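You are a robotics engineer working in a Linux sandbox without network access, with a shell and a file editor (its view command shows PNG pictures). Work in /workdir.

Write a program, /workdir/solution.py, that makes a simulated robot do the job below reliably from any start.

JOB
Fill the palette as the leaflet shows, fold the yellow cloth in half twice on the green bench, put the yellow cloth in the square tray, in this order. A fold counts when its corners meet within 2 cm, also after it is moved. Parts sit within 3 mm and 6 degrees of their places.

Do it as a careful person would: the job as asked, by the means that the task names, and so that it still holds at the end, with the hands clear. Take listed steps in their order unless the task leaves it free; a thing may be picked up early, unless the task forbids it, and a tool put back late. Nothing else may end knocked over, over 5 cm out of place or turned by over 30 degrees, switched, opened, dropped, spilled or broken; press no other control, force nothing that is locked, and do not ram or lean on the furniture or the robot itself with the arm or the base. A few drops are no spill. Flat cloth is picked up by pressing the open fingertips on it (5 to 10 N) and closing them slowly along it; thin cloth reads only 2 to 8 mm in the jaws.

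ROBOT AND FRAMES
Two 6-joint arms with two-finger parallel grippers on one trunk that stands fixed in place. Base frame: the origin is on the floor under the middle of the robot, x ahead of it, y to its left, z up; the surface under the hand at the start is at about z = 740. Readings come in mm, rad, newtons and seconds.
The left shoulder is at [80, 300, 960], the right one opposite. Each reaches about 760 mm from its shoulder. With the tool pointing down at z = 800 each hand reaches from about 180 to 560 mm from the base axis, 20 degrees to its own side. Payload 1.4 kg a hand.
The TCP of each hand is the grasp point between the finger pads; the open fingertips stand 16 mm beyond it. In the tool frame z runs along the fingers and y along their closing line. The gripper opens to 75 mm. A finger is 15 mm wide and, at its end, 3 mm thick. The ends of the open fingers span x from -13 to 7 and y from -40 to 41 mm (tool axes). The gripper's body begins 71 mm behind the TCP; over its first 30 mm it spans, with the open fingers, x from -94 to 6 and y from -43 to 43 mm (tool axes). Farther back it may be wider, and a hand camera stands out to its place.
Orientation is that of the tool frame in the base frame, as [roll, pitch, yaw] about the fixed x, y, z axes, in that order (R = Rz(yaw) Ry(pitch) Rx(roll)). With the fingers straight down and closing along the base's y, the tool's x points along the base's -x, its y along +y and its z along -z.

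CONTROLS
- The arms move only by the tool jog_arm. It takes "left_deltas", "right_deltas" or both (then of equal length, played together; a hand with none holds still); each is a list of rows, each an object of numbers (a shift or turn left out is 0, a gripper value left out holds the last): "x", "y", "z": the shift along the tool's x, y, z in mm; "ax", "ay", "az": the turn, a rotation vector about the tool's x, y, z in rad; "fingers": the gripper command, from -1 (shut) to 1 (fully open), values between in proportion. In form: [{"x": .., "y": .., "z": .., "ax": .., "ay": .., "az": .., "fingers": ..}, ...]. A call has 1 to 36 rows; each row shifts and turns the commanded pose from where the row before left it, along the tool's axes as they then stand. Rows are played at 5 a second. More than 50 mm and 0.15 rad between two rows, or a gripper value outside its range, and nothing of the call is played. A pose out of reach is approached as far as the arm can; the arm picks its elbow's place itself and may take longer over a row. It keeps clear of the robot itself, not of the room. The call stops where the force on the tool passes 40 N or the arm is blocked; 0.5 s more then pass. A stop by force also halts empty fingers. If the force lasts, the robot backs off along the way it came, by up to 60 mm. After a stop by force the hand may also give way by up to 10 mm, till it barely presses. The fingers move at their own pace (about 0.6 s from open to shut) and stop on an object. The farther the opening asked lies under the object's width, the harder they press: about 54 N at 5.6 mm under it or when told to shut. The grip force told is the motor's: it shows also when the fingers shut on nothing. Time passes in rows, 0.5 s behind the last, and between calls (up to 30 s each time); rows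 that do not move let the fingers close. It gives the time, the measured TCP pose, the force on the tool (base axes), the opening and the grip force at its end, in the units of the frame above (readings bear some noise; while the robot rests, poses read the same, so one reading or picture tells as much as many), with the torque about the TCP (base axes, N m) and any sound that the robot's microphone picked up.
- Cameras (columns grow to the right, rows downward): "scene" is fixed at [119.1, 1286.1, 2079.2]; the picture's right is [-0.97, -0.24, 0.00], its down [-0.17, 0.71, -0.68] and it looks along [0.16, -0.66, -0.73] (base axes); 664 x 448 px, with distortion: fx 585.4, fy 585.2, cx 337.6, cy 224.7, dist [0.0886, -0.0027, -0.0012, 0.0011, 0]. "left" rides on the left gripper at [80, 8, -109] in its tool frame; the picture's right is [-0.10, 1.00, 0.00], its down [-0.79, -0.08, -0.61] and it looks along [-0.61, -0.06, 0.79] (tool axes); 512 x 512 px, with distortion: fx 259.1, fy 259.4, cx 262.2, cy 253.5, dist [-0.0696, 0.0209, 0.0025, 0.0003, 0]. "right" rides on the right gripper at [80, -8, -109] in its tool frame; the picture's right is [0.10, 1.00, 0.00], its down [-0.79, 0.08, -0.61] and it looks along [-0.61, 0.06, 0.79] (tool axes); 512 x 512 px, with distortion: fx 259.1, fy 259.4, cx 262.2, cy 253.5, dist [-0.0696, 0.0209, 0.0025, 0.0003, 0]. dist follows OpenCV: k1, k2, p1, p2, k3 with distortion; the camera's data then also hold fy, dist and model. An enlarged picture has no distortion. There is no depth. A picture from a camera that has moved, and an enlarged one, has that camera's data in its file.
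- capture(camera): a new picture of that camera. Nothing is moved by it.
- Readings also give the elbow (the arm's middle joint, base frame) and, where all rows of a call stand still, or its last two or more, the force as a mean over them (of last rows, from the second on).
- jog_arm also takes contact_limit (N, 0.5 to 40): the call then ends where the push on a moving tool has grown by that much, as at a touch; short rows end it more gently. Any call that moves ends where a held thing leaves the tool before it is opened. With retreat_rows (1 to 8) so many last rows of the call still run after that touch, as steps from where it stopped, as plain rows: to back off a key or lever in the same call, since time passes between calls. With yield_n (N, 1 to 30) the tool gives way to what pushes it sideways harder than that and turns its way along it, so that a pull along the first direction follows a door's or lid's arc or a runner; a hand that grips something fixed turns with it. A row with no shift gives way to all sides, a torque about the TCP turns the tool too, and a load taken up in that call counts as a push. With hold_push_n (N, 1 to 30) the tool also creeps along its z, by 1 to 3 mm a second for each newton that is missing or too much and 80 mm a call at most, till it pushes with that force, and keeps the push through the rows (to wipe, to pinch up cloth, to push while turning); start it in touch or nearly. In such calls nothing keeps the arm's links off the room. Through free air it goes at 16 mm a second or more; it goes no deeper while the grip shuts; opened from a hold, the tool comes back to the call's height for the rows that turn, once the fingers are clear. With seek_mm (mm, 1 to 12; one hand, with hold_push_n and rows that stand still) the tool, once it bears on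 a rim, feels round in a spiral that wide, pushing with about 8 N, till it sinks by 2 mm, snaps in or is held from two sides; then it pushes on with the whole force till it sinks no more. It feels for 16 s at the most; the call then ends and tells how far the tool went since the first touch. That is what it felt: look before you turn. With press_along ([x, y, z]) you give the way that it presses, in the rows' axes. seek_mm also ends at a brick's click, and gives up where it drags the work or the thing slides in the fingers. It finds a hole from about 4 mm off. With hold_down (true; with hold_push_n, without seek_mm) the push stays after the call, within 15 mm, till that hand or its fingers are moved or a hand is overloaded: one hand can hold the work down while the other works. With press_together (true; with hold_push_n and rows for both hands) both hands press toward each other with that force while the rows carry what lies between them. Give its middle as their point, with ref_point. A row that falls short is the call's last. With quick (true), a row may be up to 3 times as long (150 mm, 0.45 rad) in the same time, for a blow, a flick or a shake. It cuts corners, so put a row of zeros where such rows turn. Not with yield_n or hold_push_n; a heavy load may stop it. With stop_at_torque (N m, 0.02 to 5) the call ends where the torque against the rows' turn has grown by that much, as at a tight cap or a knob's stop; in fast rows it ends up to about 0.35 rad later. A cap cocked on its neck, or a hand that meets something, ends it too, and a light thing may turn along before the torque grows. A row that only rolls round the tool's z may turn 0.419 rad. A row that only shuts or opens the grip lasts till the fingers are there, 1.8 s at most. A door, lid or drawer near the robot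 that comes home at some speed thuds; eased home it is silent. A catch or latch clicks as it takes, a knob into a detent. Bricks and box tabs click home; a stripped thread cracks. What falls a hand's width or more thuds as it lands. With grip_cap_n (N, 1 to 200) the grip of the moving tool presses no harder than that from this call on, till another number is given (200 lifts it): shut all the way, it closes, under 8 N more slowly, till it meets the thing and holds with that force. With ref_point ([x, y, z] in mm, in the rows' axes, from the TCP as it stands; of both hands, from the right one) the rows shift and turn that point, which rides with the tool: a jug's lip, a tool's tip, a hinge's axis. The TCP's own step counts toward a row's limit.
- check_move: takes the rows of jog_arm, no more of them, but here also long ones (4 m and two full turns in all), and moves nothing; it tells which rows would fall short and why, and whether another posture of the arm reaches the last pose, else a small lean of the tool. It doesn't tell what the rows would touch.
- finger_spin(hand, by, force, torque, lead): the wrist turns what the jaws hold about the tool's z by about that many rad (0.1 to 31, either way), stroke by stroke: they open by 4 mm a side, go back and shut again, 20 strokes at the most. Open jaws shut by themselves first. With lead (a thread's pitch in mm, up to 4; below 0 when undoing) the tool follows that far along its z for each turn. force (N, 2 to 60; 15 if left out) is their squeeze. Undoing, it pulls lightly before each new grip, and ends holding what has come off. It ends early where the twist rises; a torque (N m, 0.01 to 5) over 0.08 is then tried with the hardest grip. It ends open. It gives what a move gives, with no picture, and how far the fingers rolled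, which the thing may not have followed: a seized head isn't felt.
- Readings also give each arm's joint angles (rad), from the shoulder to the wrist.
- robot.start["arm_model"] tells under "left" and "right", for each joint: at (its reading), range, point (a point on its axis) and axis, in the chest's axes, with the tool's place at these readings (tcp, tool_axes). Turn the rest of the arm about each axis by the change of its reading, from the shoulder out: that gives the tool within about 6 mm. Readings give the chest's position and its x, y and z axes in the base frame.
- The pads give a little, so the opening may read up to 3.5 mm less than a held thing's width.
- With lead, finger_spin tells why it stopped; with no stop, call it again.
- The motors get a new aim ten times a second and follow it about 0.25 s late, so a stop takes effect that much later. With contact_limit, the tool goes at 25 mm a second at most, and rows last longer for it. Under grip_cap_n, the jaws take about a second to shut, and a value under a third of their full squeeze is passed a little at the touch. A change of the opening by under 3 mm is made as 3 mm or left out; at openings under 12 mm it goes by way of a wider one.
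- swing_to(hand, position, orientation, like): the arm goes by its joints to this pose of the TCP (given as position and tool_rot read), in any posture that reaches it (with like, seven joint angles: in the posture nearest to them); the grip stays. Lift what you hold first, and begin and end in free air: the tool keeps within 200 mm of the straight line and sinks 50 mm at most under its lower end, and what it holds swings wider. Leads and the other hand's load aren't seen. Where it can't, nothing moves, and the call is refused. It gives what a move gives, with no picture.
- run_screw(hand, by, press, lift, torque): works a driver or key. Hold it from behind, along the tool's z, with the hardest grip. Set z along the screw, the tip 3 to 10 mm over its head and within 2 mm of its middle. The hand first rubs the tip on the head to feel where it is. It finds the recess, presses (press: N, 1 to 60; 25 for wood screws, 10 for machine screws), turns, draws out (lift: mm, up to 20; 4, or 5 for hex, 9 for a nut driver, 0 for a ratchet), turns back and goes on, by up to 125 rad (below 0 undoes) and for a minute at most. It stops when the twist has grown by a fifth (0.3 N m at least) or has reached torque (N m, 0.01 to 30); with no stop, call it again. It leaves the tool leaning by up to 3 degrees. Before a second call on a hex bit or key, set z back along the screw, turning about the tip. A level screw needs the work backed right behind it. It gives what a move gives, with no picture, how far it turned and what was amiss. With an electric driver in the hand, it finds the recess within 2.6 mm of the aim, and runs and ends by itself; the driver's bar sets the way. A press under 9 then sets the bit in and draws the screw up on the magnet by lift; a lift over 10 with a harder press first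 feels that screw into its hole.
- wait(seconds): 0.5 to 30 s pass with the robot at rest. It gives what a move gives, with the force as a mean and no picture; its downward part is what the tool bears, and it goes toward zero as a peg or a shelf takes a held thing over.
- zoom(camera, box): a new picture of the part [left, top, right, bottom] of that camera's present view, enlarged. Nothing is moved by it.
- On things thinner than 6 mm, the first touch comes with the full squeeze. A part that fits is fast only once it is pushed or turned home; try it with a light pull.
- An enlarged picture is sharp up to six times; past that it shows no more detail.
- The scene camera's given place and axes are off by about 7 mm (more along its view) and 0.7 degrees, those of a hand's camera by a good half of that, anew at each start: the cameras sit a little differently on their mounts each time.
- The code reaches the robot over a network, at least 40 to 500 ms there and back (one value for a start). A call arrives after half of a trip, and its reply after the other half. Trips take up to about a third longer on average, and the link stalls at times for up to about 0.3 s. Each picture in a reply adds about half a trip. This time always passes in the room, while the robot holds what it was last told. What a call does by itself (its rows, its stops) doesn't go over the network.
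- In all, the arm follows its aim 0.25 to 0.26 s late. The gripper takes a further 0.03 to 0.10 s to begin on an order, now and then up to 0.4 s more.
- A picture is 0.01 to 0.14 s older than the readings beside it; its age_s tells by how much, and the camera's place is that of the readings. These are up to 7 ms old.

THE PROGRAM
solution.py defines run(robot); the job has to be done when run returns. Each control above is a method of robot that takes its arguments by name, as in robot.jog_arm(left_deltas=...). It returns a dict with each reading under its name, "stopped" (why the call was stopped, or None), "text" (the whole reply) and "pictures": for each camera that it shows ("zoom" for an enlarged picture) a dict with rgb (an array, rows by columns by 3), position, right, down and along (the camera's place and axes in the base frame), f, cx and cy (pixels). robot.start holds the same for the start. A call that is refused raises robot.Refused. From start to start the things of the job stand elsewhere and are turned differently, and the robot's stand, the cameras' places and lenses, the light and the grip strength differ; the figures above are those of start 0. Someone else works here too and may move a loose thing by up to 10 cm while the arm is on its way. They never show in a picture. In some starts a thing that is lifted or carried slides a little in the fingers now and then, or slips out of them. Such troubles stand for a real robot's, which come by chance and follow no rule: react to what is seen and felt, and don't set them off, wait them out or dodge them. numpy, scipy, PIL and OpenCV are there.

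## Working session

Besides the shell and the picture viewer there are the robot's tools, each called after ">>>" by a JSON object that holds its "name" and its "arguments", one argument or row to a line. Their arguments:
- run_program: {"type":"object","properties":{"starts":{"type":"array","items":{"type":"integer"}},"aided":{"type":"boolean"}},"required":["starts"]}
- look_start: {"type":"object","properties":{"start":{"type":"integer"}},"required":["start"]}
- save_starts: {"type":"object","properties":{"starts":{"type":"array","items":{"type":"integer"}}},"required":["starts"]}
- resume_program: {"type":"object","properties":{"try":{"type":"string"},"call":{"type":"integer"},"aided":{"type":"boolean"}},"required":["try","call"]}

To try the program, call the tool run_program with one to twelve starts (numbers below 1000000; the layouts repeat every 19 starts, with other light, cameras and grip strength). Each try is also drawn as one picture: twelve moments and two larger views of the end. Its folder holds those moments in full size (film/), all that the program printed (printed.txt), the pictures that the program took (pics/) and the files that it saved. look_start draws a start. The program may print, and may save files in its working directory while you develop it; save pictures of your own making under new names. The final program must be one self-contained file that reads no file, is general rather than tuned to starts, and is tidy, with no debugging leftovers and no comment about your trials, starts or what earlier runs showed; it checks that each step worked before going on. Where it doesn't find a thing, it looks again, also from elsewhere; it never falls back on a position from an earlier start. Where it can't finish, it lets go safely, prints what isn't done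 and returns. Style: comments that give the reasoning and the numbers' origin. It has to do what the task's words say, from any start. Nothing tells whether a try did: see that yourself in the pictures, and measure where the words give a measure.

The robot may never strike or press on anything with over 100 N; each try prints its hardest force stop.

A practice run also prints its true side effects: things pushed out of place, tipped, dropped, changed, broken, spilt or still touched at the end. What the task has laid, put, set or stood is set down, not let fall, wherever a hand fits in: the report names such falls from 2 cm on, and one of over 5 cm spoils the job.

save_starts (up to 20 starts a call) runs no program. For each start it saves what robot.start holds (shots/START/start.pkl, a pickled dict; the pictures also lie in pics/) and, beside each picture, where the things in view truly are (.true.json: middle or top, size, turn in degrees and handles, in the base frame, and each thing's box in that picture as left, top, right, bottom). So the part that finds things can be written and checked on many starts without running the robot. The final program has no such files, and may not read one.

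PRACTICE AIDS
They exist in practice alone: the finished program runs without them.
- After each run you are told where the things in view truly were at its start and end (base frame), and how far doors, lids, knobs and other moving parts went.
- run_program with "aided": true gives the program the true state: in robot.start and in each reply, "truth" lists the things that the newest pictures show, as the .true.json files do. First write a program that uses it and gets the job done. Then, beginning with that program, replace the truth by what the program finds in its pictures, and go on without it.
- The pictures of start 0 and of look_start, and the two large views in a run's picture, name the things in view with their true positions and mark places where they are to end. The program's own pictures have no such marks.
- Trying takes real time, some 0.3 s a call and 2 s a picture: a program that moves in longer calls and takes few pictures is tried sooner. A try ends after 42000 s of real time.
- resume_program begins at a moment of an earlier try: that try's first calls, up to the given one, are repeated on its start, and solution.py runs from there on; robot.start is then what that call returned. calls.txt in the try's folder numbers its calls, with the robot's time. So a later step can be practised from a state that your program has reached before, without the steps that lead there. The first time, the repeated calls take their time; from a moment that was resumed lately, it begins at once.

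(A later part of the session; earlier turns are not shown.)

```bash
cd /workdir && cat src/60_clothsee.py
```

```text
# ------------------------------------------------------------------ seeing the cloth

SIDE = 308.0           # of the square cloth, measured on pictures of it spread out
CLOTH_TOP = BENCH + 1.5


class Tip:
    """A point of the cloth's outline in one picture, as it would lie if it were flat on the bench."""

    def __init__(self, view, one, other):
        """`one` and `other` are the outline's points on its two sides, from the tip outward."""
        lines = []
        for side in (one[3:], other[3:]):
            middle = side.mean(0)
            along = np.linalg.svd(side - middle)[2][0]
            lines.append((middle, along * np.sign(along @ (side[-1] - side[0]))))
        (a, self.first), (b, self.second) = lines
        meet = a + self.first * np.linalg.lstsq(np.column_stack([self.first, -self.second]), b - a, rcond=None)[0][0]
        self.blunt = norm(meet - one[0])
        self.bent = max(np.std(np.cross(side - middle, along)[:, 2]) for side, (middle, along) in zip((one[3:], other[3:]), lines))
        self.point = meet if self.blunt < 3 else one[0]
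        self.inward = unit(self.first + self.second)
        self.angle = np.arccos(np.clip(self.first @ self.second, -1, 1))
        self.view = view
        # A real corner that lies flat is square, straight to 0.25 mm and sharp to 1.5 mm; the end of a fold is rounder.
        self.doubt = (abs(self.angle - np.pi / 2) / (35 * DEG) + max(0, self.bent - 0.25) / 0.5 + max(0, self.blunt - 1.5) / 1.5)


def tips_in(view, reach=22):
    """The pointed parts of the cloth's outline, each judged by `reach` mm on both sides."""
    yellow = cv2.morphologyEx(materials(view)[2].astype(np.uint8), cv2.MORPH_OPEN, np.ones((2, 2), np.uint8))
    clear = cv2.erode(view.clear_of_hand().astype(np.uint8), np.ones((5, 5), np.uint8), borderValue=0)
    tips = []
    for contour in cv2.findContours(yellow, cv2.RETR_EXTERNAL, cv2.CHAIN_APPROX_NONE)[0]:
        if cv2.contourArea(contour) < 1000:
            continue
        pixels = ndimage.gaussian_filter1d(contour[:, 0].astype(float), 1.0, axis=0, mode="wrap")
        points = view.on_plane(pixels, CLOTH_TOP)
        run = np.r_[0, np.cumsum(norm(np.diff(points, axis=0)))]
        steps = np.arange(0, run[-1], 1.0)
        free = np.interp(steps, run, sample(clear, pixels)) > 0.99
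        points = np.column_stack([np.interp(steps, run, column) for column in points.T])
        sense = np.sign(np.cross(points, np.roll(points, -1, axis=0))[:, 2].sum())
        turn = 0
        for span in (reach // 3, reach):
            back, ahead = points - np.roll(points, span, axis=0), np.roll(points, -span, axis=0) - points
            turn = turn + sense * np.arctan2(np.cross(back, ahead)[:, 2], (back * ahead).sum(1)) / 2
        peaks = (turn == ndimage.maximum_filter1d(turn, reach, mode="wrap")) & (turn > 45 * DEG)
        for index in np.flatnonzero(peaks & ndimage.minimum_filter1d(free, reach + 1, mode="wrap")):
            sides = [(index + way * np.arange(reach)) % len(points) for way in (-1, 1)]
            tips.append(Tip(view, *(points[side[free[side]]] for side in sides)))
    return tips


def crossing(sightings):
    """Where the rays (view, point on the bench) meet, and by how much they miss that place."""
    across = [np.eye(3) - np.outer(ray, ray) for ray in (unit(point - view.pose[:3, 3]) for view, point in sightings)]
    points = [point for _, point in sightings]
    lowest = 0.003 * np.outer(UP, UP)  # a lone ray ends on the bench
    meet = np.linalg.solve(sum(across) + lowest, sum(A @ point for A, point in zip(across, points)) + lowest @ points[0])
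    return meet, max(norm(A @ (meet - point)) for A, point in zip(across, points))


class Corner:
    """Where the rays to some tips meet, and how doubtful it is that a real corner lies flat there."""

    def __init__(self, tips):
        self.point, self.miss = crossing([(tip.view, tip.point) for tip in tips])
        self.height = self.point[2] - CLOTH_TOP
        self.inward = unit(sum(tip.inward for tip in tips))
        lone = len({tip.view.arm for tip in tips}) == 1
        self.doubt = np.median([tip.doubt for tip in tips]) + max(0, self.height - 6) / 15 + 0.7 * lone
        self.point[2] = BENCH


class End:
    """A place to take the cloth by: a `flat` corner, or else something pointed. Its merit tells how likely a corner is in it."""

    def __init__(self, point, inward, merit, flat=False, height=0.0):
        self.point, self.inward, self.merit, self.flat, self.height = point, inward, merit, flat, max(height, 0)


class Cloth:
    """The cloth as pictures from several places show it."""

    grid = Grid((100, -600), (800, 600), 2.0)

    def __init__(self, views):
        grid = self.grid
        yellow, other = np.zeros((2,) + grid.shape)
        for view in views:
            mask = ndimage.binary_fill_holes(materials(view)[2])
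            yellow += view.from_above(mask, grid, CLOTH_TOP)
            other += view.from_above(view.clear_of_hand(4) & ~mask, grid, CLOTH_TOP)
        self.mask = ndimage.binary_fill_holes(largest_part(ndimage.binary_opening(yellow > other + 0.4, iterations=2)))
        self.points = grid.points(BENCH)[self.mask]
        self.area = len(self.points) * grid.cell ** 2
        if self.area < 4000:
            raise Disturbed("the cloth is nowhere to be seen")
        self.middle = self.points.mean(0)
        self.whole = (yellow + other)[ndimage.binary_dilation(self.mask, iterations=2)].min() > 0.3
        to_cloth = depth_inside(~self.mask, grid.cell)
        tips = sorted((tip for view in views for tip in tips_in(view) if grid.sample(to_cloth, tip.point[None])[0] < 25), key=lambda tip: tip.doubt)
        self.corners = []
        while tips:
            same = [tips.pop(0)]
            for tip in sorted(tips, key=lambda tip: norm(tip.point - same[0].point)):
                joined = Corner(same + [tip])
                if all(tip.view is not each.view for each in same) and tip.inward @ same[0].inward > 0.6 and joined.miss < 5 and -12 < joined.height < 50:
                    same.append(tip)
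                    tips.remove(tip)
            if all(norm(Corner(same).point - corner.point) > 12 for corner in self.corners):
                self.corners.append(Corner(same))

    def frame(self):
        """The corners of the smallest rectangle round the cloth: near right, far right, far left, near left."""
        box = np.array([at_height(xy, BENCH) for xy in cv2.boxPoints(cv2.minAreaRect(self.points[:, :2].astype(np.float32)))])
        return np.array(sorted(box, key=lambda corner: heading(corner - box.mean(0))))

    def axes(self):
        """The directions of the frame's sides: to the left, and away from the robot."""
        frame = self.frame()
        way = unit(frame[2] + frame[3] - frame[0] - frame[1])
        return way, np.cross(way, UP)

    def lies_as(self, length, width):
        """Whether the outline fills a rectangle of about that size; the round of a fold adds some millimetres."""
        frame = self.frame()
        sides = np.sort(norm(frame[:2] - frame[1:3]))
        return np.abs(sides - [width + 5, length + 5]).max() < 25 and self.area > 0.8 * sides.prod()

    def corner_near(self, point, within):
        return min((corner for corner in self.corners if norm(corner.point - point) < within), key=lambda corner: corner.doubt, default=None)

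    def ends(self):
        """Flat corners, the narrow lobes that the corners of a heap roll up into, and what else is pointed."""
        grid, places, ends = self.grid, self.grid.points(BENCH), []
        # A disc of 30 mm radius that is moved about in the outline gets within 13 mm of a square corner.
        core = depth_inside(self.mask, grid.cell) > 30
        beyond = (depth_inside(~core, grid.cell) - 30) * self.mask
        labels, count = ndimage.label(beyond > 4)
        for cell in ndimage.maximum_position(beyond, labels, range(1, count + 1)):
            if beyond[cell] > 15 and core.any():
                point = places[cell]
                last = places[(labels == labels[cell]) & (beyond > beyond[cell] - 15)].mean(0)
                inward = unit(min(places[core], key=lambda place: norm(place - last)) - last)
                ends.append(End(last + inward * ((point - last) @ inward), inward, min(beyond[cell], 45) / 30))
        for corner in self.corners:
            wedge = corner.point + 55 * np.array([level(heading(corner.inward) + turn) for turn in (-0.5, 0, 0.5)])
            flat = corner.doubt < 2 and grid.sample(self.mask, wedge).min() > 0.5
            merit = np.interp(corner.doubt, [0.6, 2, 6], [1.5, 0.6, 0.2]) if flat else np.interp(corner.doubt, [2, 6], [0.5, 0.2])
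            rivals = [end for end in ends if norm(end.point - corner.point) < 35]
            if all(end.merit < merit for end in rivals):
                ends = [end for end in ends if end not in rivals] + [End(corner.point, corner.inward, merit, flat, corner.height)]
        return ends


def see_cloth(rig, middle):
    """Both hands look down on the cloth, on its near part and on its far part."""
    draw_back(rig)
    for _ in range(3):
        views = []
        for x in np.clip(middle[0] + np.array([-105, 10]), [255, 300], [400, 470]):
            places = {arm: np.array([x, np.clip(middle[1], -130, 130) + arm.side * 150, 1000]) for arm in rig.arms}
            rig.move_both({arm: [leaning(arm, place, 0.0)] for arm, place in places.items()}, opening=JAW)
            views += [rig.look(arm, middle, 470) for arm in rig.arms]
        cloth = Cloth(views)
        if cloth.whole and norm(cloth.middle - middle) < 110:
            break
        middle = cloth.middle
    return cloth


def yellow_near(view, point, reach):
    """The places level with a point, and within a reach of it, at which a picture shows the nearest piece of cloth."""
    grid, z = Grid(point - reach, point + reach, 0.6), max(point[2], CLOTH_TOP)
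    places = grid.points(z)
    distance = norm(places - point)
    yellow = ndimage.binary_opening(view.from_above(materials(view)[2], grid, z) > 0.5, iterations=2) & (distance < reach)
    labels, _ = ndimage.label(yellow)
    return places[yellow & (labels == labels.flat[np.where(yellow, distance, np.inf).argmin()])]


def outermost(view, point, outward, reach, band=np.inf):
    """The cloth's last point along a direction, near a point and within a band about the line through it; or None."""
    places = yellow_near(view, point, reach)
    places = places[abs((places - point) @ np.cross(UP, outward)) < band]
    if len(places) < 50:
        return None
    along = places @ outward
    last = places[along > along.max() - 0.7].mean(0)
    return last if norm(last - point) < reach - 4 else None


def rims_in(view, yellow):
    """Mask of the thin lines and sharp steps in the cloth; stains and shadows are softer or shorter."""
    bright = view.colour[..., :2].sum(2)
    bright = bright / np.sqrt(blur(bright, 6) + 20)  # grain grows with the root of the brightness
    x, y = np.mgrid[-9:10, -9:10]
    fine, soft = np.zeros((2,) + bright.shape)
    for angle in np.arange(12) * np.pi / 12:
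        for lines, width in ((fine, 1.2), (soft, 3.0)):
            across, along = (x * np.cos(angle) + y * np.sin(angle)) / width, (y * np.cos(angle) - x * np.sin(angle)) / 3.5
            bell = np.exp(-(across ** 2 + along ** 2) / 2)
            kernel = bell * (across ** 2 - (bell * across ** 2).sum() / bell.sum()) / bell.sum()
            np.maximum(lines, abs(cv2.filter2D(bright, -1, kernel)), out=lines)
    labels, _ = ndimage.label(fine > 2 * np.median(fine[yellow]) + 0.3 * ndimage.maximum_filter(soft, 5), np.ones((3, 3)))
    lengths = np.array([0] + [np.hypot(*[part.stop - part.start for part in box]) for box in ndimage.find_objects(labels)])
    return (lengths > 26)[labels]


def stacked_corners(view, corner, outward):
    """The corners that a close picture shows where several ought to meet, the top one first; None if no flat one lies on top.

    The top corner is the tip of the outermost wedge of cloth that no rim crosses. The others show in the outline.
    """
    tint = blur(view.colour[..., 0] - view.colour[..., 2], 0.8)  # the cloth tints the shadow beside it, but only faintly
    yellow = materials(view)[2] & (tint > 0.3 * ndimage.maximum_filter(tint, 9)) & (tint > 0.17 * ndimage.maximum_filter(tint, 45))
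    yellow = ndimage.binary_fill_holes(largest_part(ndimage.binary_opening(yellow, iterations=2)))
    if not yellow.any():
        return None
    grid, z = Grid(corner - 100, corner + 100, 0.5), CLOTH_TOP + 4
    places = grid.points(z)
    cloth, hidden = view.from_above(yellow, grid, z) > 0.5, view.from_above(view.clear_of_hand(4), grid, z) < 0.5
    smooth = cloth & (view.from_above(rims_in(view, yellow), grid, z) < 0.3)
    wedge = np.zeros((281, 281), np.float32)
    cv2.fillConvexPoly(wedge, np.int32([140.5 - cells * level(heading(outward) + turn)[:2] for cells, turn in ((0, 0), (124, -0.42), (124, 0.42))]), 1)
    fits = smooth & (cv2.filter2D((~smooth & ~hidden).astype(np.float32), -1, wedge) < 2.5)
    if not fits.any():
        return None
    columns, rows = max(cv2.findContours(cloth.astype(np.uint8), cv2.RETR_EXTERNAL, cv2.CHAIN_APPROX_NONE)[0], key=len)[:, 0].T
    outline, share = places[rows, columns], blur(cloth, 5)[rows, columns]
    seen = ~ndimage.binary_dilation(hidden, iterations=8)[rows, columns] & (norm(outline - corner) < 55)
    if not seen.any():
        return None
    # Cloth fills half of the ring round a point of a straight edge, a quarter of that round a corner.
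    sharp = seen & (share == ndimage.minimum_filter1d(share, 25, mode="wrap")) & (share < 0.42)
    top, last = (points[(points @ outward).argmax()] for points in (places[fits], outline[seen]))
    return np.vstack([top + outward * 1.5, last, outline[sharp]])
```

```bash
cd /workdir && cat src/35_bench.py src/50_tray.py
```

```text
# ------------------------------------------------------------------ the bench

# Under white light the bench has a hue of 85 to 110 degrees and a saturation near 0.18; board
# and tray have 30 to 35 and 0.4 to 0.55, the cloth 37 to 50 (60 in a glare) and 0.6 or more.
TIPS = np.array([1.0, 0.0, 16.0])  # the middle of the fingertips' ends, in tool axes


def hue_and_saturation(colour):
    hsv = cv2.cvtColor(np.asarray(colour, np.float32).reshape(-1, 1, 3), cv2.COLOR_RGB2HSV).reshape(np.shape(colour))
    return hsv[..., 0], hsv[..., 1]


def materials(view):
    """Masks of the bench's green, of wood and of the cloth's yellow."""
    hue, saturation = hue_and_saturation(blur(view.colour, 0.7))
    clear = view.clear_of_hand()
    green = (hue > 62) & (hue < 135) & (saturation > 0.085) & (saturation < 0.32)
    yellow = (hue < 64) & (saturation > np.interp(hue, [33, 38, 50], [1.0, 0.55, 0.38]))
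    wood = (hue > 27) & (hue < 42) & (saturation > 0.25) & (saturation < 0.66) & ~yellow
    return green & clear, wood & clear, yellow & clear


def depth_inside(mask, cell):
    """How far (mm) each cell of a mask lies from its edge."""
    return cv2.distanceTransform(mask.astype(np.uint8), cv2.DIST_L2, cv2.DIST_MASK_PRECISE) * cell


def largest_part(mask):
    labels, count = ndimage.label(mask)
    return labels == np.bincount(labels.ravel(), minlength=2)[1:].argmax() + 1


def on_tips(point, R):
    """The TCP pose that puts the fingertips at a point."""
    return pose(point - R @ TIPS, R)


def tips_of(T):
    return apply(T, TIPS)


class Bench:
    """Maps of the bench, from pictures that both hands take from high above it."""

    grid = Grid((100, -600), (860, 760), 3.0)

    def __init__(self, views, palette):
        self.views, grid = views, self.grid
        votes = np.zeros((5,) + grid.shape)
        for view in views:
            green, wood, yellow = materials(view)
            # At half a pan's height, a cell is free air if bench or board shows behind it.
            for index, (mask, height) in enumerate([(green, 0), (wood, 9), (yellow, 5), (green | wood, 14), (view.clear_of_hand(), 14)]):
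                votes[index] += view.from_above(mask, grid, BENCH + height)
        green, self.wood, yellow, free = votes[:4] > 0.5 * np.maximum(votes[4], 1)
        self.bare = ndimage.binary_opening(votes[0] > 0.5, iterations=2)
        self.cloth = largest_part(ndimage.binary_opening(yellow, iterations=2))
        self.to_cloth = depth_inside(~self.cloth, grid.cell)
        points = grid.points(PALETTE_TOP)
        local = apply(inverse(palette), points)
        self.palette = within(local[..., 0], local[..., 1], np.add(PALETTE_HALF, 4))
        x, y = points[..., 0], points[..., 1]
        self.near = np.percentile(np.where(green, x, np.inf).min(1)[green.any(1)], 30)
        self.right_end = np.percentile(np.where(green, y, np.inf).min(0)[green.any(0)], 30)
        # All else that stands there is either large, as the leaflet and the shelves are, or may be a pan.
        standing = ~free & ~self.palette & (self.to_cloth > 6)
        solid = depth_inside(depth_inside(~standing, grid.cell) < 7, grid.cell) > 40
        self.large = depth_inside(~solid, grid.cell) < 36
        self.small = standing & ~self.large & (x > self.near)
        self.far = ndimage.minimum_filter1d(np.where(self.large & (x > 450), x, x.max()).min(1), 11)

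    def has_room(self, points):
        """Whether points are clear of what stands at the back; the leaflet leans back by 0.73 mm a mm."""
        far = np.interp(points[:, 1], self.grid.low[1] + np.arange(len(self.far)) * self.grid.cell, self.far)
        return np.all(points[:, 0] < far + 0.6 * (points[:, 2] - BENCH))

    def allows(self, arm, T, floor=BENCH + 30, margin=0.05, opening=JAW):
        """Whether the arm reaches T, with the hand's body above `floor` and all of the hand in free room."""
        body = apply(T, hand_points(opening)[4:])
        return body[:, 2].min() > floor and hand_is_clear(arm, T, BENCH - 25, margin, opening) and self.has_room(body)


def survey(rig, palette):
    """Looks over the whole bench with both hands, near to far, and parks them."""
    views = []
    rig.move_both({arm: [above(arm)] for arm in rig.arms}, opening=JAW)
    for x, z, lean in ((250, 1020, 0.0), (380, 1000, 0.15), (460, 1020, 0.42)):
        rig.move_both({arm: [pose([x, y, z], hand_down(0, lean))] for arm, y in zip(rig.arms, (330, -180))})
        views += [rig.look(arm) for arm in rig.arms]
    rig.move(rig.right, parked(rig.right))
    return Bench(views, palette)


def above(arm, height=BENCH + 130, T=None):
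    """A pose, or the present one, raised till the fingertips are at a height; far out it also draws back."""
    low = arm.goal if T is None else T
    T = shifted(low, UP * max(0, height - tips_of(low)[2]))
    while arm.slack(T) < 0.02 and norm(T[:2, 3] - arm.base[:2]) > 300:
        T = shifted(T, -5 * level(heading(T[:3, 3] - arm.base)))
    return T if arm.slack(T) >= 0 else arm.within_reach(low)


def draw_back(rig):
    """Raises both hands, and takes those that are near the middle out toward their own sides."""
    rig.move_both({arm: [above(arm, BENCH + 100)] for arm in rig.arms})
    rig.move_both({arm: [above(arm, BENCH + 130, shifted(arm.goal, [0, arm.side * max(0, 200 - arm.side * arm.goal[1, 3]), 0]))] for arm in rig.arms})


def step_aside(rig, arm, by):
    """After a mishap: lifts a hand off what it is at and takes it toward its own side, as far as it gets."""
    arm.aim = arm.read
    for shift in ([0, arm.side * 8, 45], [0, arm.side * by, 30]):
        rig.play({arm: [arm.within_reach(shifted(arm.pose, shift))]}, step=25)


def hover(rig, bench, arm, point, distance, turn=0.0):
    """Brings a hand's camera to look at a point from as steeply above as it gets; tells whether it could."""
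    outward = heading(point - arm.base)
    for lean in np.arange(0, 0.9, 0.08):
        for yaw in (turn, turn + 0.9, turn - 0.9, 1.7, -1.7):
            T = camera_on(arm, hand_down(outward + yaw, lean, outward), point, distance, (0, -0.55))
            if tips_of(T)[2] > BENCH + 70 and bench.allows(arm, T, BENCH + 90, 0.08):
                rig.move(arm, above(arm, min(tips_of(T)[2], BENCH + 100)), T)
                return True
    return False


def leaning(arm, tips, yaw, margin=0.08):
    """The fingertips at a point, the hand turned to `yaw` and leant outward no more than the reach needs."""
    for lean in np.arange(0, 1.5, 0.05):
        T = on_tips(tips, hand_down(yaw, lean, heading(tips - arm.base)))
        if arm.slack(T) > margin:
            return T
    raise Disturbed("a point is out of reach")


def yaw_of(T):
    return heading(np.cross(T[:3, 1], UP))


def stances(bench, arm, tips, across):
    """The poses with the fingertips on a point and the jaws closing along a heading, each with its cost."""
    for yaw in (across - np.pi / 2, across + np.pi / 2):
        for lean in np.arange(-0.49, 0.71, 0.07):
            T = on_tips(tips, hand_down(yaw, lean))
            if bench.allows(arm, T, BENCH + 25, 0.07) and arm.slack(shifted(T, UP * 35)) > 0.02:
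                yield abs(lean) + 0.2 * abs(arm.joints(T)[5]), T


def stance(bench, arm, tips, across):
    return min(stances(bench, arm, tips, across), key=lambda each: each[0], default=(0, None))[1]


def eased(arm, T):
    """A stance, leant about its closing line till the arm has room to press and to lift there."""
    for lean in sorted(np.arange(-6, 7) * 0.05, key=abs):
        leant = on_tips(tips_of(T), T[:3, :3] @ rot_y(lean))
        if min(arm.slack(shifted(leant, UP * up)) for up in (-5, 25)) > 0.04:
            return leant
    raise Disturbed("a point is out of reach")


def pitched(T, way, angle):
    """A pose turned about its fingertips, so that the hand leans toward a level direction."""
    return on_tips(tips_of(T), rot(np.cross(UP, way) * angle) @ T[:3, :3])


def tilt_for(step, opening):
    """The tilt at which one fingertip stands `step` mm lower than the other; by 0.17 rad the cloth is caught."""
    return min(np.arctan2(step, opening + 3), 0.17)


def bearing(arm, T, force):
    """The pose to command, so that the soft joints hold the hand at T while its fingertips bear on something with a force."""
    q = arm.motors_for(T)
    levers = np.array([tips_of(arm.forward(q + turn)) - tips_of(arm.forward(q)) for turn in np.eye(6) * 1e-4]) / 1e-4
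    return arm.true_of(arm.forward(q + levers @ force / 1000 / STIFFNESS))


def pinch(rig, arm, T, opening, force, way=None, step=0.0, lead=None):
    """Presses the open fingertips on cloth from close above, and shuts them slowly along it.

    A level hand takes only the top layer. To take all layers at a rim that is `step` mm thick, the
    outer finger is kept that much lower, on the bench, and ploughs `way` toward the inner one.
    """
    way = level(heading(T[:3, 1])) if way is None else way
    T = pitched(T, -way, tilt_for(step, opening))
    rig.move(arm, shifted(T, UP * 10), step=20, opening=opening)
    rig.settle({arm: shifted(T, UP * 10)}, 1.5, 3)
    rig.play({arm: [shifted(T, -UP * 2)]}, step=6)
    # A command that only goes down would also push the hand some 20 mm away from its shoulder.
    push = 0 * UP if lead is None else way * lead - UP * force * 0.85
    if lead is not None:
        rig.play({arm: [bearing(arm, T, push)]}, step=6, loaded=True)
    down, forward, axis = np.array([-UP, way * (step > 0), np.cross(way, UP)]) @ T[:3, :3]

    def press(widths, turns):
        rows = [row(forward * go / 2, axis * turn, width) for width, turn, go in zip(widths, turns, -np.diff(widths, prepend=widths[0]))]
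        return rig.send({arm: rows}, hold_push_n=force, press_along=down.tolist(), ref_point=TIPS.tolist())

    press([opening] * (7 if lead is None else 4), [0] * 7)  # the soft joints take two seconds to build up the push, and tilt the hand as they do
    down_at = arm.pose
    for _ in range(3):
        widths = [opening, *np.linspace(opening, 0, int(opening / 4) + 1), 0]  # the jaws mangle steps under 3 mm
        tilt = np.arcsin(arm.pose[2, 1] * np.sign(arm.pose[:3, 1] @ way))
        stopped = press(widths, np.diff([tilt] + [tilt_for(step, width) for width in widths]))
        # The robot takes a ridge that shifts in the jaws for a thing that it has lost, and stops.
        if "left the tool" not in (stopped or ""):
            break
        opening = arm.width
    arm.opening, arm.aim = 0, arm.read_of(bearing(arm, arm.pose, push))
    return down_at


def iron(rig, bench, arm, rim, way):
    """Strokes the top layer flat along `way` and out over a rim: the hind finger holds the cloth while the jaws open."""
    widths, force = np.linspace(14, JAW, 13), 6.0
    T = stance(bench, arm, rim + way * (12 - JAW / 2), heading(way))
    if T is None:
        raise Disturbed("the cloth's rim is out of reach")
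    # The stroke tilts the hand by 0.05 rad onto the front finger; if that bears the more, it drags all of the cloth along.
    T = pitched(shifted(T, -way * np.ptp(widths) / 2), -way, 0.06)
    rig.move(arm, above(arm, rim[2] + 45), above(arm, rim[2] + 45, T), shifted(T, UP * 16), opening=widths[0])
    rig.settle({arm: shifted(T, UP * 16)}, 2, 2)
    rig.play({arm: [T]}, step=6)
    rig.play({arm: [bearing(arm, shifted(T, UP * 2), -UP * force * 0.85)]}, step=6, loaded=True)
    down, forward, axis = np.array([-UP, way, np.cross(way, UP)]) @ T[:3, :3]
    for part in ([widths[0]] * 4, [*widths, JAW]):
        a = arm.pose  #dev
        rows = [row(forward * go / 2, axis * 0.03 * go / np.ptp(widths), width) for width, go in zip(part, np.diff(part, prepend=part[0]))]
        rig.send({arm: rows}, hold_push_n=force, press_along=down.tolist(), ref_point=TIPS.tolist())
    tl = lambda P: round(float(np.arcsin(P[2, 1] * np.sign(P[:3, 1] @ way))), 3); note('  IRON', arm.name, tl(a), tl(arm.pose), 'down', tips_of(a) - tips_of(T), 'slid', tips_of(arm.pose) - tips_of(a), 'lean', round(np.arccos(-T[2, 2]), 2)); report('   swept')  #dev
    arm.opening, arm.aim = JAW, arm.read_of(bearing(arm, arm.pose, -UP * force * 0.85))
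    rig.play({arm: [above(arm, tips_of(arm.pose)[2] + 12, arm.pose)]}, step=10)
    rig.move(arm, above(arm, rim[2] + 55, arm.pose))


def draw_cloth_aside(rig, bench, height):
    """Takes the cloth where it is widest, and draws it to a bare place away from the pans."""
    grid, points = bench.grid, bench.grid.points(BENCH)
    middle = points[np.unravel_index(depth_inside(bench.cloth, grid.cell).argmax(), grid.shape)]
    taken = depth_inside(bench.bare | (bench.to_cloth < 12), grid.cell) < 12
    # A hidden pan most likely lies under the cloth's side that is toward the palette.
    cost = 2.0 * taken + (bench.to_cloth < 35) * np.clip(0.3 + (points[..., 1] - middle[1]) / 100, 0, 1.5)
    moves = []
    for by in (length * level(angle) for length in (70, 100, 130) for angle in np.arange(0, 2 * np.pi, 0.25)):
        for arm in rig.arms:
            if norm((middle + by - arm.base)[:2]) < 540 and 270 < (middle + by)[0] < 510:
                moves.append((grid.sample(cost, points[bench.cloth] + by).mean() + norm(middle - arm.base) / 5000, arm, by))
    _, arm, by = min(moves, key=lambda move: move[0], default=(0, None, None))
    T = arm and stance(bench, arm, middle, heading(cv2.PCACompute(points[bench.cloth], None)[1][0]) + np.pi / 2)
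    if T is None:
        raise Disturbed("the hand can't get at the cloth")
    note('aside', arm.name, middle, by)  #dev
    rig.move(rig.other(arm), above(rig.other(arm)), parked(rig.other(arm)))
    rig.move(arm, above(arm), above(arm, BENCH + 90, T), opening=55)
    pinch(rig, arm, T, 55, 5.0)
    rig.play({arm: [leaning(arm, middle + share * by + UP * z, yaw_of(T)) for share, z in ((0, height), (1, height), (1, 12))]}, step=25)
    rig.fingers([arm], 55)
    rig.move(arm, above(arm), parked(arm))


# ------------------------------------------------------------------ the tray

TRAY_HALF, TRAY_WALL = 110.0, 6.0
TRAY_FLOOR, TRAY_TOP = BENCH + 5, BENCH + 30


def find_tray(views):
    """The tray's pose at the height of its floor, turned by less than 45 degrees."""
    def shape(x, y):
        out = np.maximum(abs(x), abs(y)) - TRAY_HALF
        band, around = (out > -18) & (out < 0), (out >= 0) & (out < 18)
        return band / band.sum() - around / around.sum()

    # Upright walls stand where the pictures show wood both at their foot and at their top.
    grid = Bench.grid
    wood, other = np.zeros((2,) + grid.shape)
    for view in views:
        green, wooden, _ = materials(view)
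        wood += view.from_above(wooden, grid, TRAY_TOP)
        other += np.maximum(view.from_above(green, grid, BENCH), view.from_above(green, grid, TRAY_TOP))
    score, T = match_shape(np.clip(wood, 0, 1) * np.clip(1 - other, 0, 1), grid, shape, 185, np.arange(-45, 45, 1.5) * DEG)
    if score < 0.55:
        raise Disturbed("the tray is nowhere to be seen")
    return shifted(T, UP * TRAY_FLOOR)


def slide_tray(rig, bench, tray, goal):
    """Takes the tray by its right wall, and slides it along the bench to another pose: sideways first, then in or out."""
    arm = rig.right
    wall = at_height(apply(tray, [0, TRAY_WALL / 2 - TRAY_HALF, 0]), TRAY_TOP - 14)
    moves = [T @ inverse(tray) for T in (shifted(goal, [tray[0, 3] - goal[0, 3], 0, 0]), goal)]
    ways = [(cost, T) for cost, T in stances(bench, arm, wall, heading(tray[:3, 1]))
            if all(bench.allows(arm, move @ T, BENCH + 25, 0.04) for move in moves)]
    if not ways:
        raise Disturbed("the hand can't get at the tray")
    T = min(ways, key=lambda way: way[0])[1]
    rig.move(arm, above(arm), above(arm, BENCH + 90, T), shifted(T, UP * 30), opening=26)
    rig.settle({arm: shifted(T, UP * 30)}, 2, 2)
    rig.move(arm, T, step=10)
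    rig.fingers([arm], 0)
    held = 2 < arm.width < 10
    if held:
        rig.move(arm, *[move @ T for move in moves], step=15)
        rig.settle({arm: moves[-1] @ T}, 4, 2)
    rig.fingers([arm], 22)
    rig.move(arm, shifted(arm.pose, UP * 30), above(arm), step=25)
    if not held:
        raise Disturbed("the jaws didn't close on the tray")
```

```bash
cd /workdir && cat src/10_base.py
```

```text
import cv2
import numpy as np
from scipy import ndimage
from scipy.optimize import least_squares
from scipy.spatial.transform import Rotation

# Lengths are in mm and angles in rad. A pose is a 4 x 4 matrix in the base frame.
DEG = np.pi / 180
UP = np.array([0.0, 0.0, 1.0])
BENCH = 740.0  # height of the bench top; the calibration takes it as its datum


class GiveUp(Exception):
    """A step can't be done."""


class Disturbed(Exception):
    """A move didn't run as planned; the step has to look again and start over."""


# ------------------------------------------------------------------ geometry

def rot_x(a):
    c, s = np.cos(a), np.sin(a)
    return np.array([[1, 0, 0], [0, c, -s], [0, s, c]])


def rot_y(a):
    c, s = np.cos(a), np.sin(a)
    return np.array([[c, 0, s], [0, 1, 0], [-s, 0, c]])


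def rot_z(a):
    c, s = np.cos(a), np.sin(a)
    return np.array([[c, -s, 0], [s, c, 0], [0, 0, 1]])


def rot(vector):
    return cv2.Rodrigues(np.array(vector, float))[0]


def rot_vector(R):
    return Rotation.from_matrix(R).as_rotvec()


def pose(p=(0, 0, 0), R=np.eye(3)):
    T = np.eye(4)
    T[:3, :3], T[:3, 3] = R, p
    return T


def inverse(T):
    return pose(-T[:3, :3].T @ T[:3, 3], T[:3, :3].T)


def apply(T, points):
    return np.asarray(points, float) @ T[:3, :3].T + T[:3, 3]


def shifted(T, by):
    return pose(T[:3, 3] + by, T[:3, :3])


def norm(v):
    return np.linalg.norm(v, axis=-1)


def unit(v):
    v = np.asarray(v, float)
    return v / np.maximum(norm(v), 1e-9)[..., None]


def heading(v):
    return np.arctan2(v[1], v[0])


def level(angle):
    """The level unit vector with that heading."""
    return np.array([np.cos(angle), np.sin(angle), 0.0])


def wrap(angle):
    return (angle + np.pi) % (2 * np.pi) - np.pi


def at_height(xy, z):
    return np.array([xy[0], xy[1], z], float)


def hand_down(yaw, lean=0.0, toward=None):
    """Fingers down with the camera looking along `yaw`, then leant so that they point `toward` a heading."""
    toward = yaw if toward is None else toward
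    return rot_z(toward) @ rot_y(-lean) @ rot_z(yaw - toward) @ rot_y(np.pi)


# ------------------------------------------------------------------ the arms

# Link lengths of robot.start["arm_model"], brought to zero angles. Joints: base yaw, three
# parallel pitches, wrist yaw, roll. The left arm is the mirror image of the right one.
UPPER_ARM, FOREARM, WRIST, SHOULDER_OUT = 264.0, np.array([-60.0, 0, 245.0]), 74.0, 20.0
WRIST_TO_TCP = np.array([44.0, 0, 166.3])
# The joints' ranges. The arm is straight at an elbow angle of 0.24 rad; near that it jitters and may flip.
JOINT_LOW = np.array([-2.5, -1.53, 0.45, -1.53, -1.53, -2.05])
JOINT_HIGH = np.array([2.5, 2.05, 3.05, 1.53, 1.53, 2.05])
ROW_MM, ROW_RAD, CALL_ROWS = 45.0, 0.135, 36  # just inside the limits of jog_arm
ROW_JOINT = 0.16  # what a joint follows in one row without falling behind
STIFFNESS = np.array([80, 80, 80, 10, 10, 10.0])  # N m/rad, from the torque that is read for a joint's lag
JAW = 75.0
# What the calibration expects of an arm (see Arm.set_errors), and the spread about it.
USUAL_ERRORS = np.r_[np.zeros(6), np.array([0.3, 0.1, 0.9]) * DEG, np.zeros(9)]
ERROR_SPREAD = np.r_[np.array([0.7, 0.6, 0.6, 2.0, 2.0, 3.0, 0.3, 0.3, 0.3]) * DEG,
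                     np.full(3, 4.0), np.full(3, 0.4 * DEG), np.full(3, 4.0)]


def hand_points(opening):
    """Outermost points of a hand (tool axes): four of the fingertips, then finger roots, camera and wrist motors."""
    tip, root = opening / 2 + 2.5, max(43, opening / 2 + 30)
    return np.array([[x, side * y, z] for x, y, z in
                     [(6, tip, 16), (-4, tip, 16), (10, root, -68), (-94, root, -68), (98, 22, -95), (98, 22, -130),
                      (-95, 45, -170), (5, 45, -170), (-95, 45, -280), (5, 45, -280)] for side in (-1, 1)], float)


class Arm:
    """Kinematics of one arm, and the map between the poses that are read and the true ones."""

    def __init__(self, name, start):
        self.name = name
        self.side = 1 if name == "left" else -1
        self.base = np.array([60.0, 300.0 * self.side, 960.0])
        self.update(start)
        self.aim = self.read                # the commanded pose, in the terms of the readings
        self.opening = self.width           # the commanded opening
        self.given_mount = inverse(self.read) @ camera_pose(start["pictures"][name])
        self.white_balance = np.ones(3, np.float32)
        self.set_errors(USUAL_ERRORS)
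        self.lens = View(start["pictures"][name], self)

    def update(self, reply):
        turn = Rotation.from_euler("xyz", reply[self.name + "_tool_rot"]).as_matrix()
        self.read = pose(reply[self.name + "_position"], turn)
        self.width = reply[self.name + "_gripper_width"]
        self.force = np.array(reply[self.name + "_ft_force"])

    def set_errors(self, errors):
        """Six joint zero errors, three sags, the camera's shift and turn, and the TCP's error amid its work space."""
        self.errors = errors
        middle = self.joints(pose(self.base + [330, 0, -160], hand_down(0)))
        self.offset = errors[15:18] + (self.forward(middle) - self.forward(middle + self.bend(middle)))[:3, 3]
        self.mount = pose(self.given_mount[:3, 3] + errors[9:12], rot(errors[12:15]) @ self.given_mount[:3, :3])

    def bend(self, q):
        """How far the links stand from their motors: a zero error, and a sag that grows with the lever."""
        upper, fore, hand = np.sin(q[1]), np.sin(q[1] + q[2] - 0.24), np.sin(q[1] + q[2] + q[3])
        levers = [0, upper + 0.6 * fore + 0.2 * hand - 0.8, fore + 0.3 * hand - 0.9, hand, 0, 0]
        return self.errors[:6] + np.r_[0, self.errors[6:9], 0, 0] * levers

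    def forward(self, q):
        pitch = np.cumsum(q[1:4])
        wrist = (rot_y(pitch[0]) @ UP * UPPER_ARM + rot_y(pitch[1]) @ FOREARM
                 + rot_y(pitch[2]) @ UP * WRIST + [SHOULDER_OUT, 0, 0])
        R = rot_z(q[0]) @ rot_y(pitch[2]) @ rot_x(q[4]) @ rot_z(q[5])
        return pose(self.base + rot_z(q[0]) @ wrist + R @ WRIST_TO_TCP, R)

    def joints(self, T):
        """The elbow-up joint angles of a pose; too far away, they are those of the straight arm."""
        wrist = T[:3, 3] - T[:3, :3] @ WRIST_TO_TCP - self.base
        yaw = heading(wrist)
        M = rot_z(-yaw) @ T[:3, :3]
        pitch = np.arctan2(M[0, 2], M[2, 2]) % (2 * np.pi)
        out = norm(wrist[:2]) - SHOULDER_OUT - WRIST * np.sin(pitch)
        up = wrist[2] - WRIST * np.cos(pitch)
        fore = norm(FOREARM)
        bow = np.arccos(np.clip((out ** 2 + up ** 2 - UPPER_ARM ** 2 - fore ** 2) / (2 * UPPER_ARM * fore), -1, 1))
        shoulder = np.arctan2(out, up) - np.arctan2(fore * np.sin(bow), UPPER_ARM + fore * np.cos(bow))
        elbow = bow + np.arctan2(-FOREARM[0], FOREARM[2])
        return np.array([yaw, shoulder, elbow, pitch - shoulder - elbow,
                         -np.arcsin(np.clip(M[1, 2], -1, 1)), np.arctan2(M[1, 0], M[1, 1])])

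    def true_of(self, read):
        q = self.joints(read)
        return shifted(self.forward(q + self.bend(q)), self.offset)

    def motors_for(self, T):
        q = self.joints(shifted(T, -self.offset))
        return q - self.bend(q - self.bend(q))

    def read_of(self, T):
        return self.forward(self.motors_for(T))

    def slack(self, T):
        """How far (rad) the nearest joint is from its end at a true pose; below 0 it is out of reach."""
        q = self.joints(shifted(T, -self.offset))
        both = np.array([q, q - self.bend(q)])  # the links have their stops, the motors their ranges
        # Near the straight arm, the elbow turns about three times as fast as the other joints.
        return min((both - JOINT_LOW).min(), (JOINT_HIGH - both).min(), (q[2] - JOINT_LOW[2]) / 3)

    def within_reach(self, T):
        """A waypoint in free air, or the nearest that the joints allow."""
        if self.slack(T) > 0.02:
            return T
        q = np.clip(self.joints(shifted(T, -self.offset)), JOINT_LOW + 0.12, JOINT_HIGH - 0.12)
        return shifted(self.forward(q), self.offset)

    @property
    def pose(self):
        return self.true_of(self.read)

    @property
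    def goal(self):
        """The true pose that the present command stands for."""
        return self.true_of(self.aim)

    def between(self, start, q_end, share):
        """A straight line for the TCP, with the turn of a move by joints, which never winds the wrist up."""
        q_start = self.joints(start)
        by_joints = self.forward(q_start + share * (q_end - q_start))
        straight = pose((1 - share) * start[:3, 3] + share * self.forward(q_end)[:3, 3], by_joints[:3, :3])
        for part in np.linspace(1, 0, 11):
            T = shifted(by_joints, part * (straight[:3, 3] - by_joints[:3, 3]))
            q = self.joints(T)
            if np.all(q > JOINT_LOW) and np.all(q < JOINT_HIGH):
                break
        return T


class Rig:
    """The robot: moves in true poses, and pictures with true camera poses."""

    def __init__(self, robot):
        self.robot = robot
        self.left, self.right = Arm("left", robot.start), Arm("right", robot.start)
        self.arms = (self.left, self.right)
        self.moved = False

    def other(self, arm):
        return self.right if arm is self.left else self.left

    def take(self, reply):
        for arm in self.arms:
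            arm.update(reply)
        return reply

    def wait(self, seconds=0.5):
        self.take(self.robot.wait(seconds=seconds))

    def rest(self):
        """Waits till the hands stand still. Once they were seen to swing, one calm reading may be chance."""
        needed = int(self.moved)
        for _ in range(12):
            if needed == 0:
                break
            before = [arm.read for arm in self.arms]
            self.wait()
            gone = max(norm(arm.read[:3, 3] - T[:3, 3]) for arm, T in zip(self.arms, before))
            needed = needed - 1 if gone < 0.5 else 1 + (gone > 1.5)
        self.moved = False

    def send(self, rows, **options):
        """Plays rows ({arm: list}); gives why they were stopped, or None."""
        self.moved = True
        for first in range(0, len(next(iter(rows.values()))), CALL_ROWS):
            deltas = {arm.name + "_deltas": part[first:first + CALL_ROWS] for arm, part in rows.items()}
            try:
                reply = self.take(self.robot.jog_arm(**deltas, **options))
            except self.robot.Refused as refusal:
                note('TROUBLE refused', refusal)  #dev
                return str(refusal)
            if reply["stopped"] or "out of reach" in reply["text"]:
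                return reply["stopped"] or "the hand fell short"
        return None

    def play(self, paths, step=ROW_MM, opening=None, loaded=False, **options):
        """Moves the arms together through true poses ({arm: [poses]}), `step` mm a row at most.

        `opening` holds for the whole move, or is a list with one for each pose. `loaded` tells
        that the hands are meant to end held back by something.
        """
        aims, openings = {arm: [arm.aim] for arm in paths}, []
        for index, ends in enumerate(zip(*paths.values())):
            if any(arm.slack(T) < 0 for arm, T in zip(paths, ends)):
                raise Disturbed("a pose is out of reach")
            goals = [arm.motors_for(T) for arm, T in zip(paths, ends)]
            count = 1
            while True:
                legs = [[aims[arm][-1]] + [arm.between(aims[arm][-1], q, (i + 1) / count) for i in range(count)]
                        for arm, q in zip(paths, goals)]
                steps = [inverse(a) @ b for leg in legs for a, b in zip(leg, leg[1:])]
                turns = [np.abs(np.diff([arm.joints(T) for T in leg], axis=0)).max() for arm, leg in zip(paths, legs)]
                excess = max(max(norm(d[:3, 3]) / step, norm(rot_vector(d[:3, :3])) / ROW_RAD) for d in steps)
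                excess = max(excess, min(max(turns) / ROW_JOINT, 30 / count)) / (3 if options.get("quick") else 1)
                if excess <= 1:
                    break
                count = int(np.ceil(count * excess))
            for arm, leg in zip(paths, legs):
                aims[arm] += leg[1:]
            openings += [opening[index] if np.ndim(opening) else opening] * count
        rows = {arm: [] for arm in aims}
        for arm, chain in aims.items():
            for a, b, width in zip(chain, chain[1:], openings):
                arm.opening, d = arm.opening if width is None else width, inverse(a) @ b
                rows[arm].append(row(d[:3, 3], rot_vector(d[:3, :3]), arm.opening))
        stopped = self.send(rows, **options)
        for arm, chain in aims.items():
            # The robot doesn't tell its command, and shifts it at stops and after pressing. In free
            # air the tool rests within 5 mm of it, so the readings draw the belief back.
            miss = inverse(chain[-1]) @ arm.read
            share = 1.0 if stopped else 0.0 if loaded else 1.0 if norm(miss[:3, 3]) > 7 else 0.4
            arm.aim = chain[-1] @ pose(share * miss[:3, 3], rot(share * rot_vector(miss[:3, :3])))
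        return stopped

    def move_both(self, paths, **options):
        stopped = self.play(paths, **options)
        if stopped:
            raise Disturbed(stopped)

    def move(self, arm, *path, **options):
        self.move_both({arm: list(path)}, **options)

    def settle(self, goals, within=1.5, tries=4):
        """Takes out what the joints' friction leaves between the hands and their poses ({arm: pose})."""
        for _ in range(tries):
            off = {arm: [T] for arm, T in goals.items() if norm(T[:3, 3] - arm.pose[:3, 3]) > within}
            if not off:
                return
            for arm in off:
                arm.aim = arm.read
            self.move_both(off)

    def fingers(self, arms, opening, rows=1, **options):
        """Brings the jaws to an opening, evenly over so many rows."""
        steps = {arm: [{"fingers": finger_command(w)} for w in np.linspace(arm.opening, opening, rows + 1)[1:]] for arm in arms}
        for arm in arms:
            arm.opening = opening
        return self.send(steps, **options)

    def look(self, arm, point=None, span=None):
        """A picture of a hand's camera; with a point, enlarged so that it is `span` mm wide there."""
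        self.rest()  # a picture is older than the pose that comes with it
        if point is None:
            picture = self.robot.capture(camera=arm.name)["pictures"][arm.name]
        else:
            local = apply(inverse(arm.pose @ arm.mount), point)
            half = np.clip(span / 2 * arm.lens.focal[0] / norm(local), 43, 255)
            middle = np.clip(arm.lens.pixels(local), half, 512 - half)
            box = [int(v) for v in (*(middle - half), *(middle + half))]
            picture = self.robot.zoom(camera=arm.name, box=box)["pictures"]["zoom"]
        arm.read = camera_pose(picture) @ inverse(arm.given_mount)
        return View(picture, arm)


def finger_command(opening):
    return float(np.clip(2 * opening / JAW - 1, -1, 1))


def row(shift, turn, opening):
    return dict(zip(("x", "y", "z", "ax", "ay", "az", "fingers"), map(float, [*shift, *turn, finger_command(opening)])))


def camera_pose(picture):
    axes = np.column_stack([picture["right"], picture["down"], picture["along"]])
    return pose(picture["position"], Rotation.from_matrix(axes).as_matrix())
```

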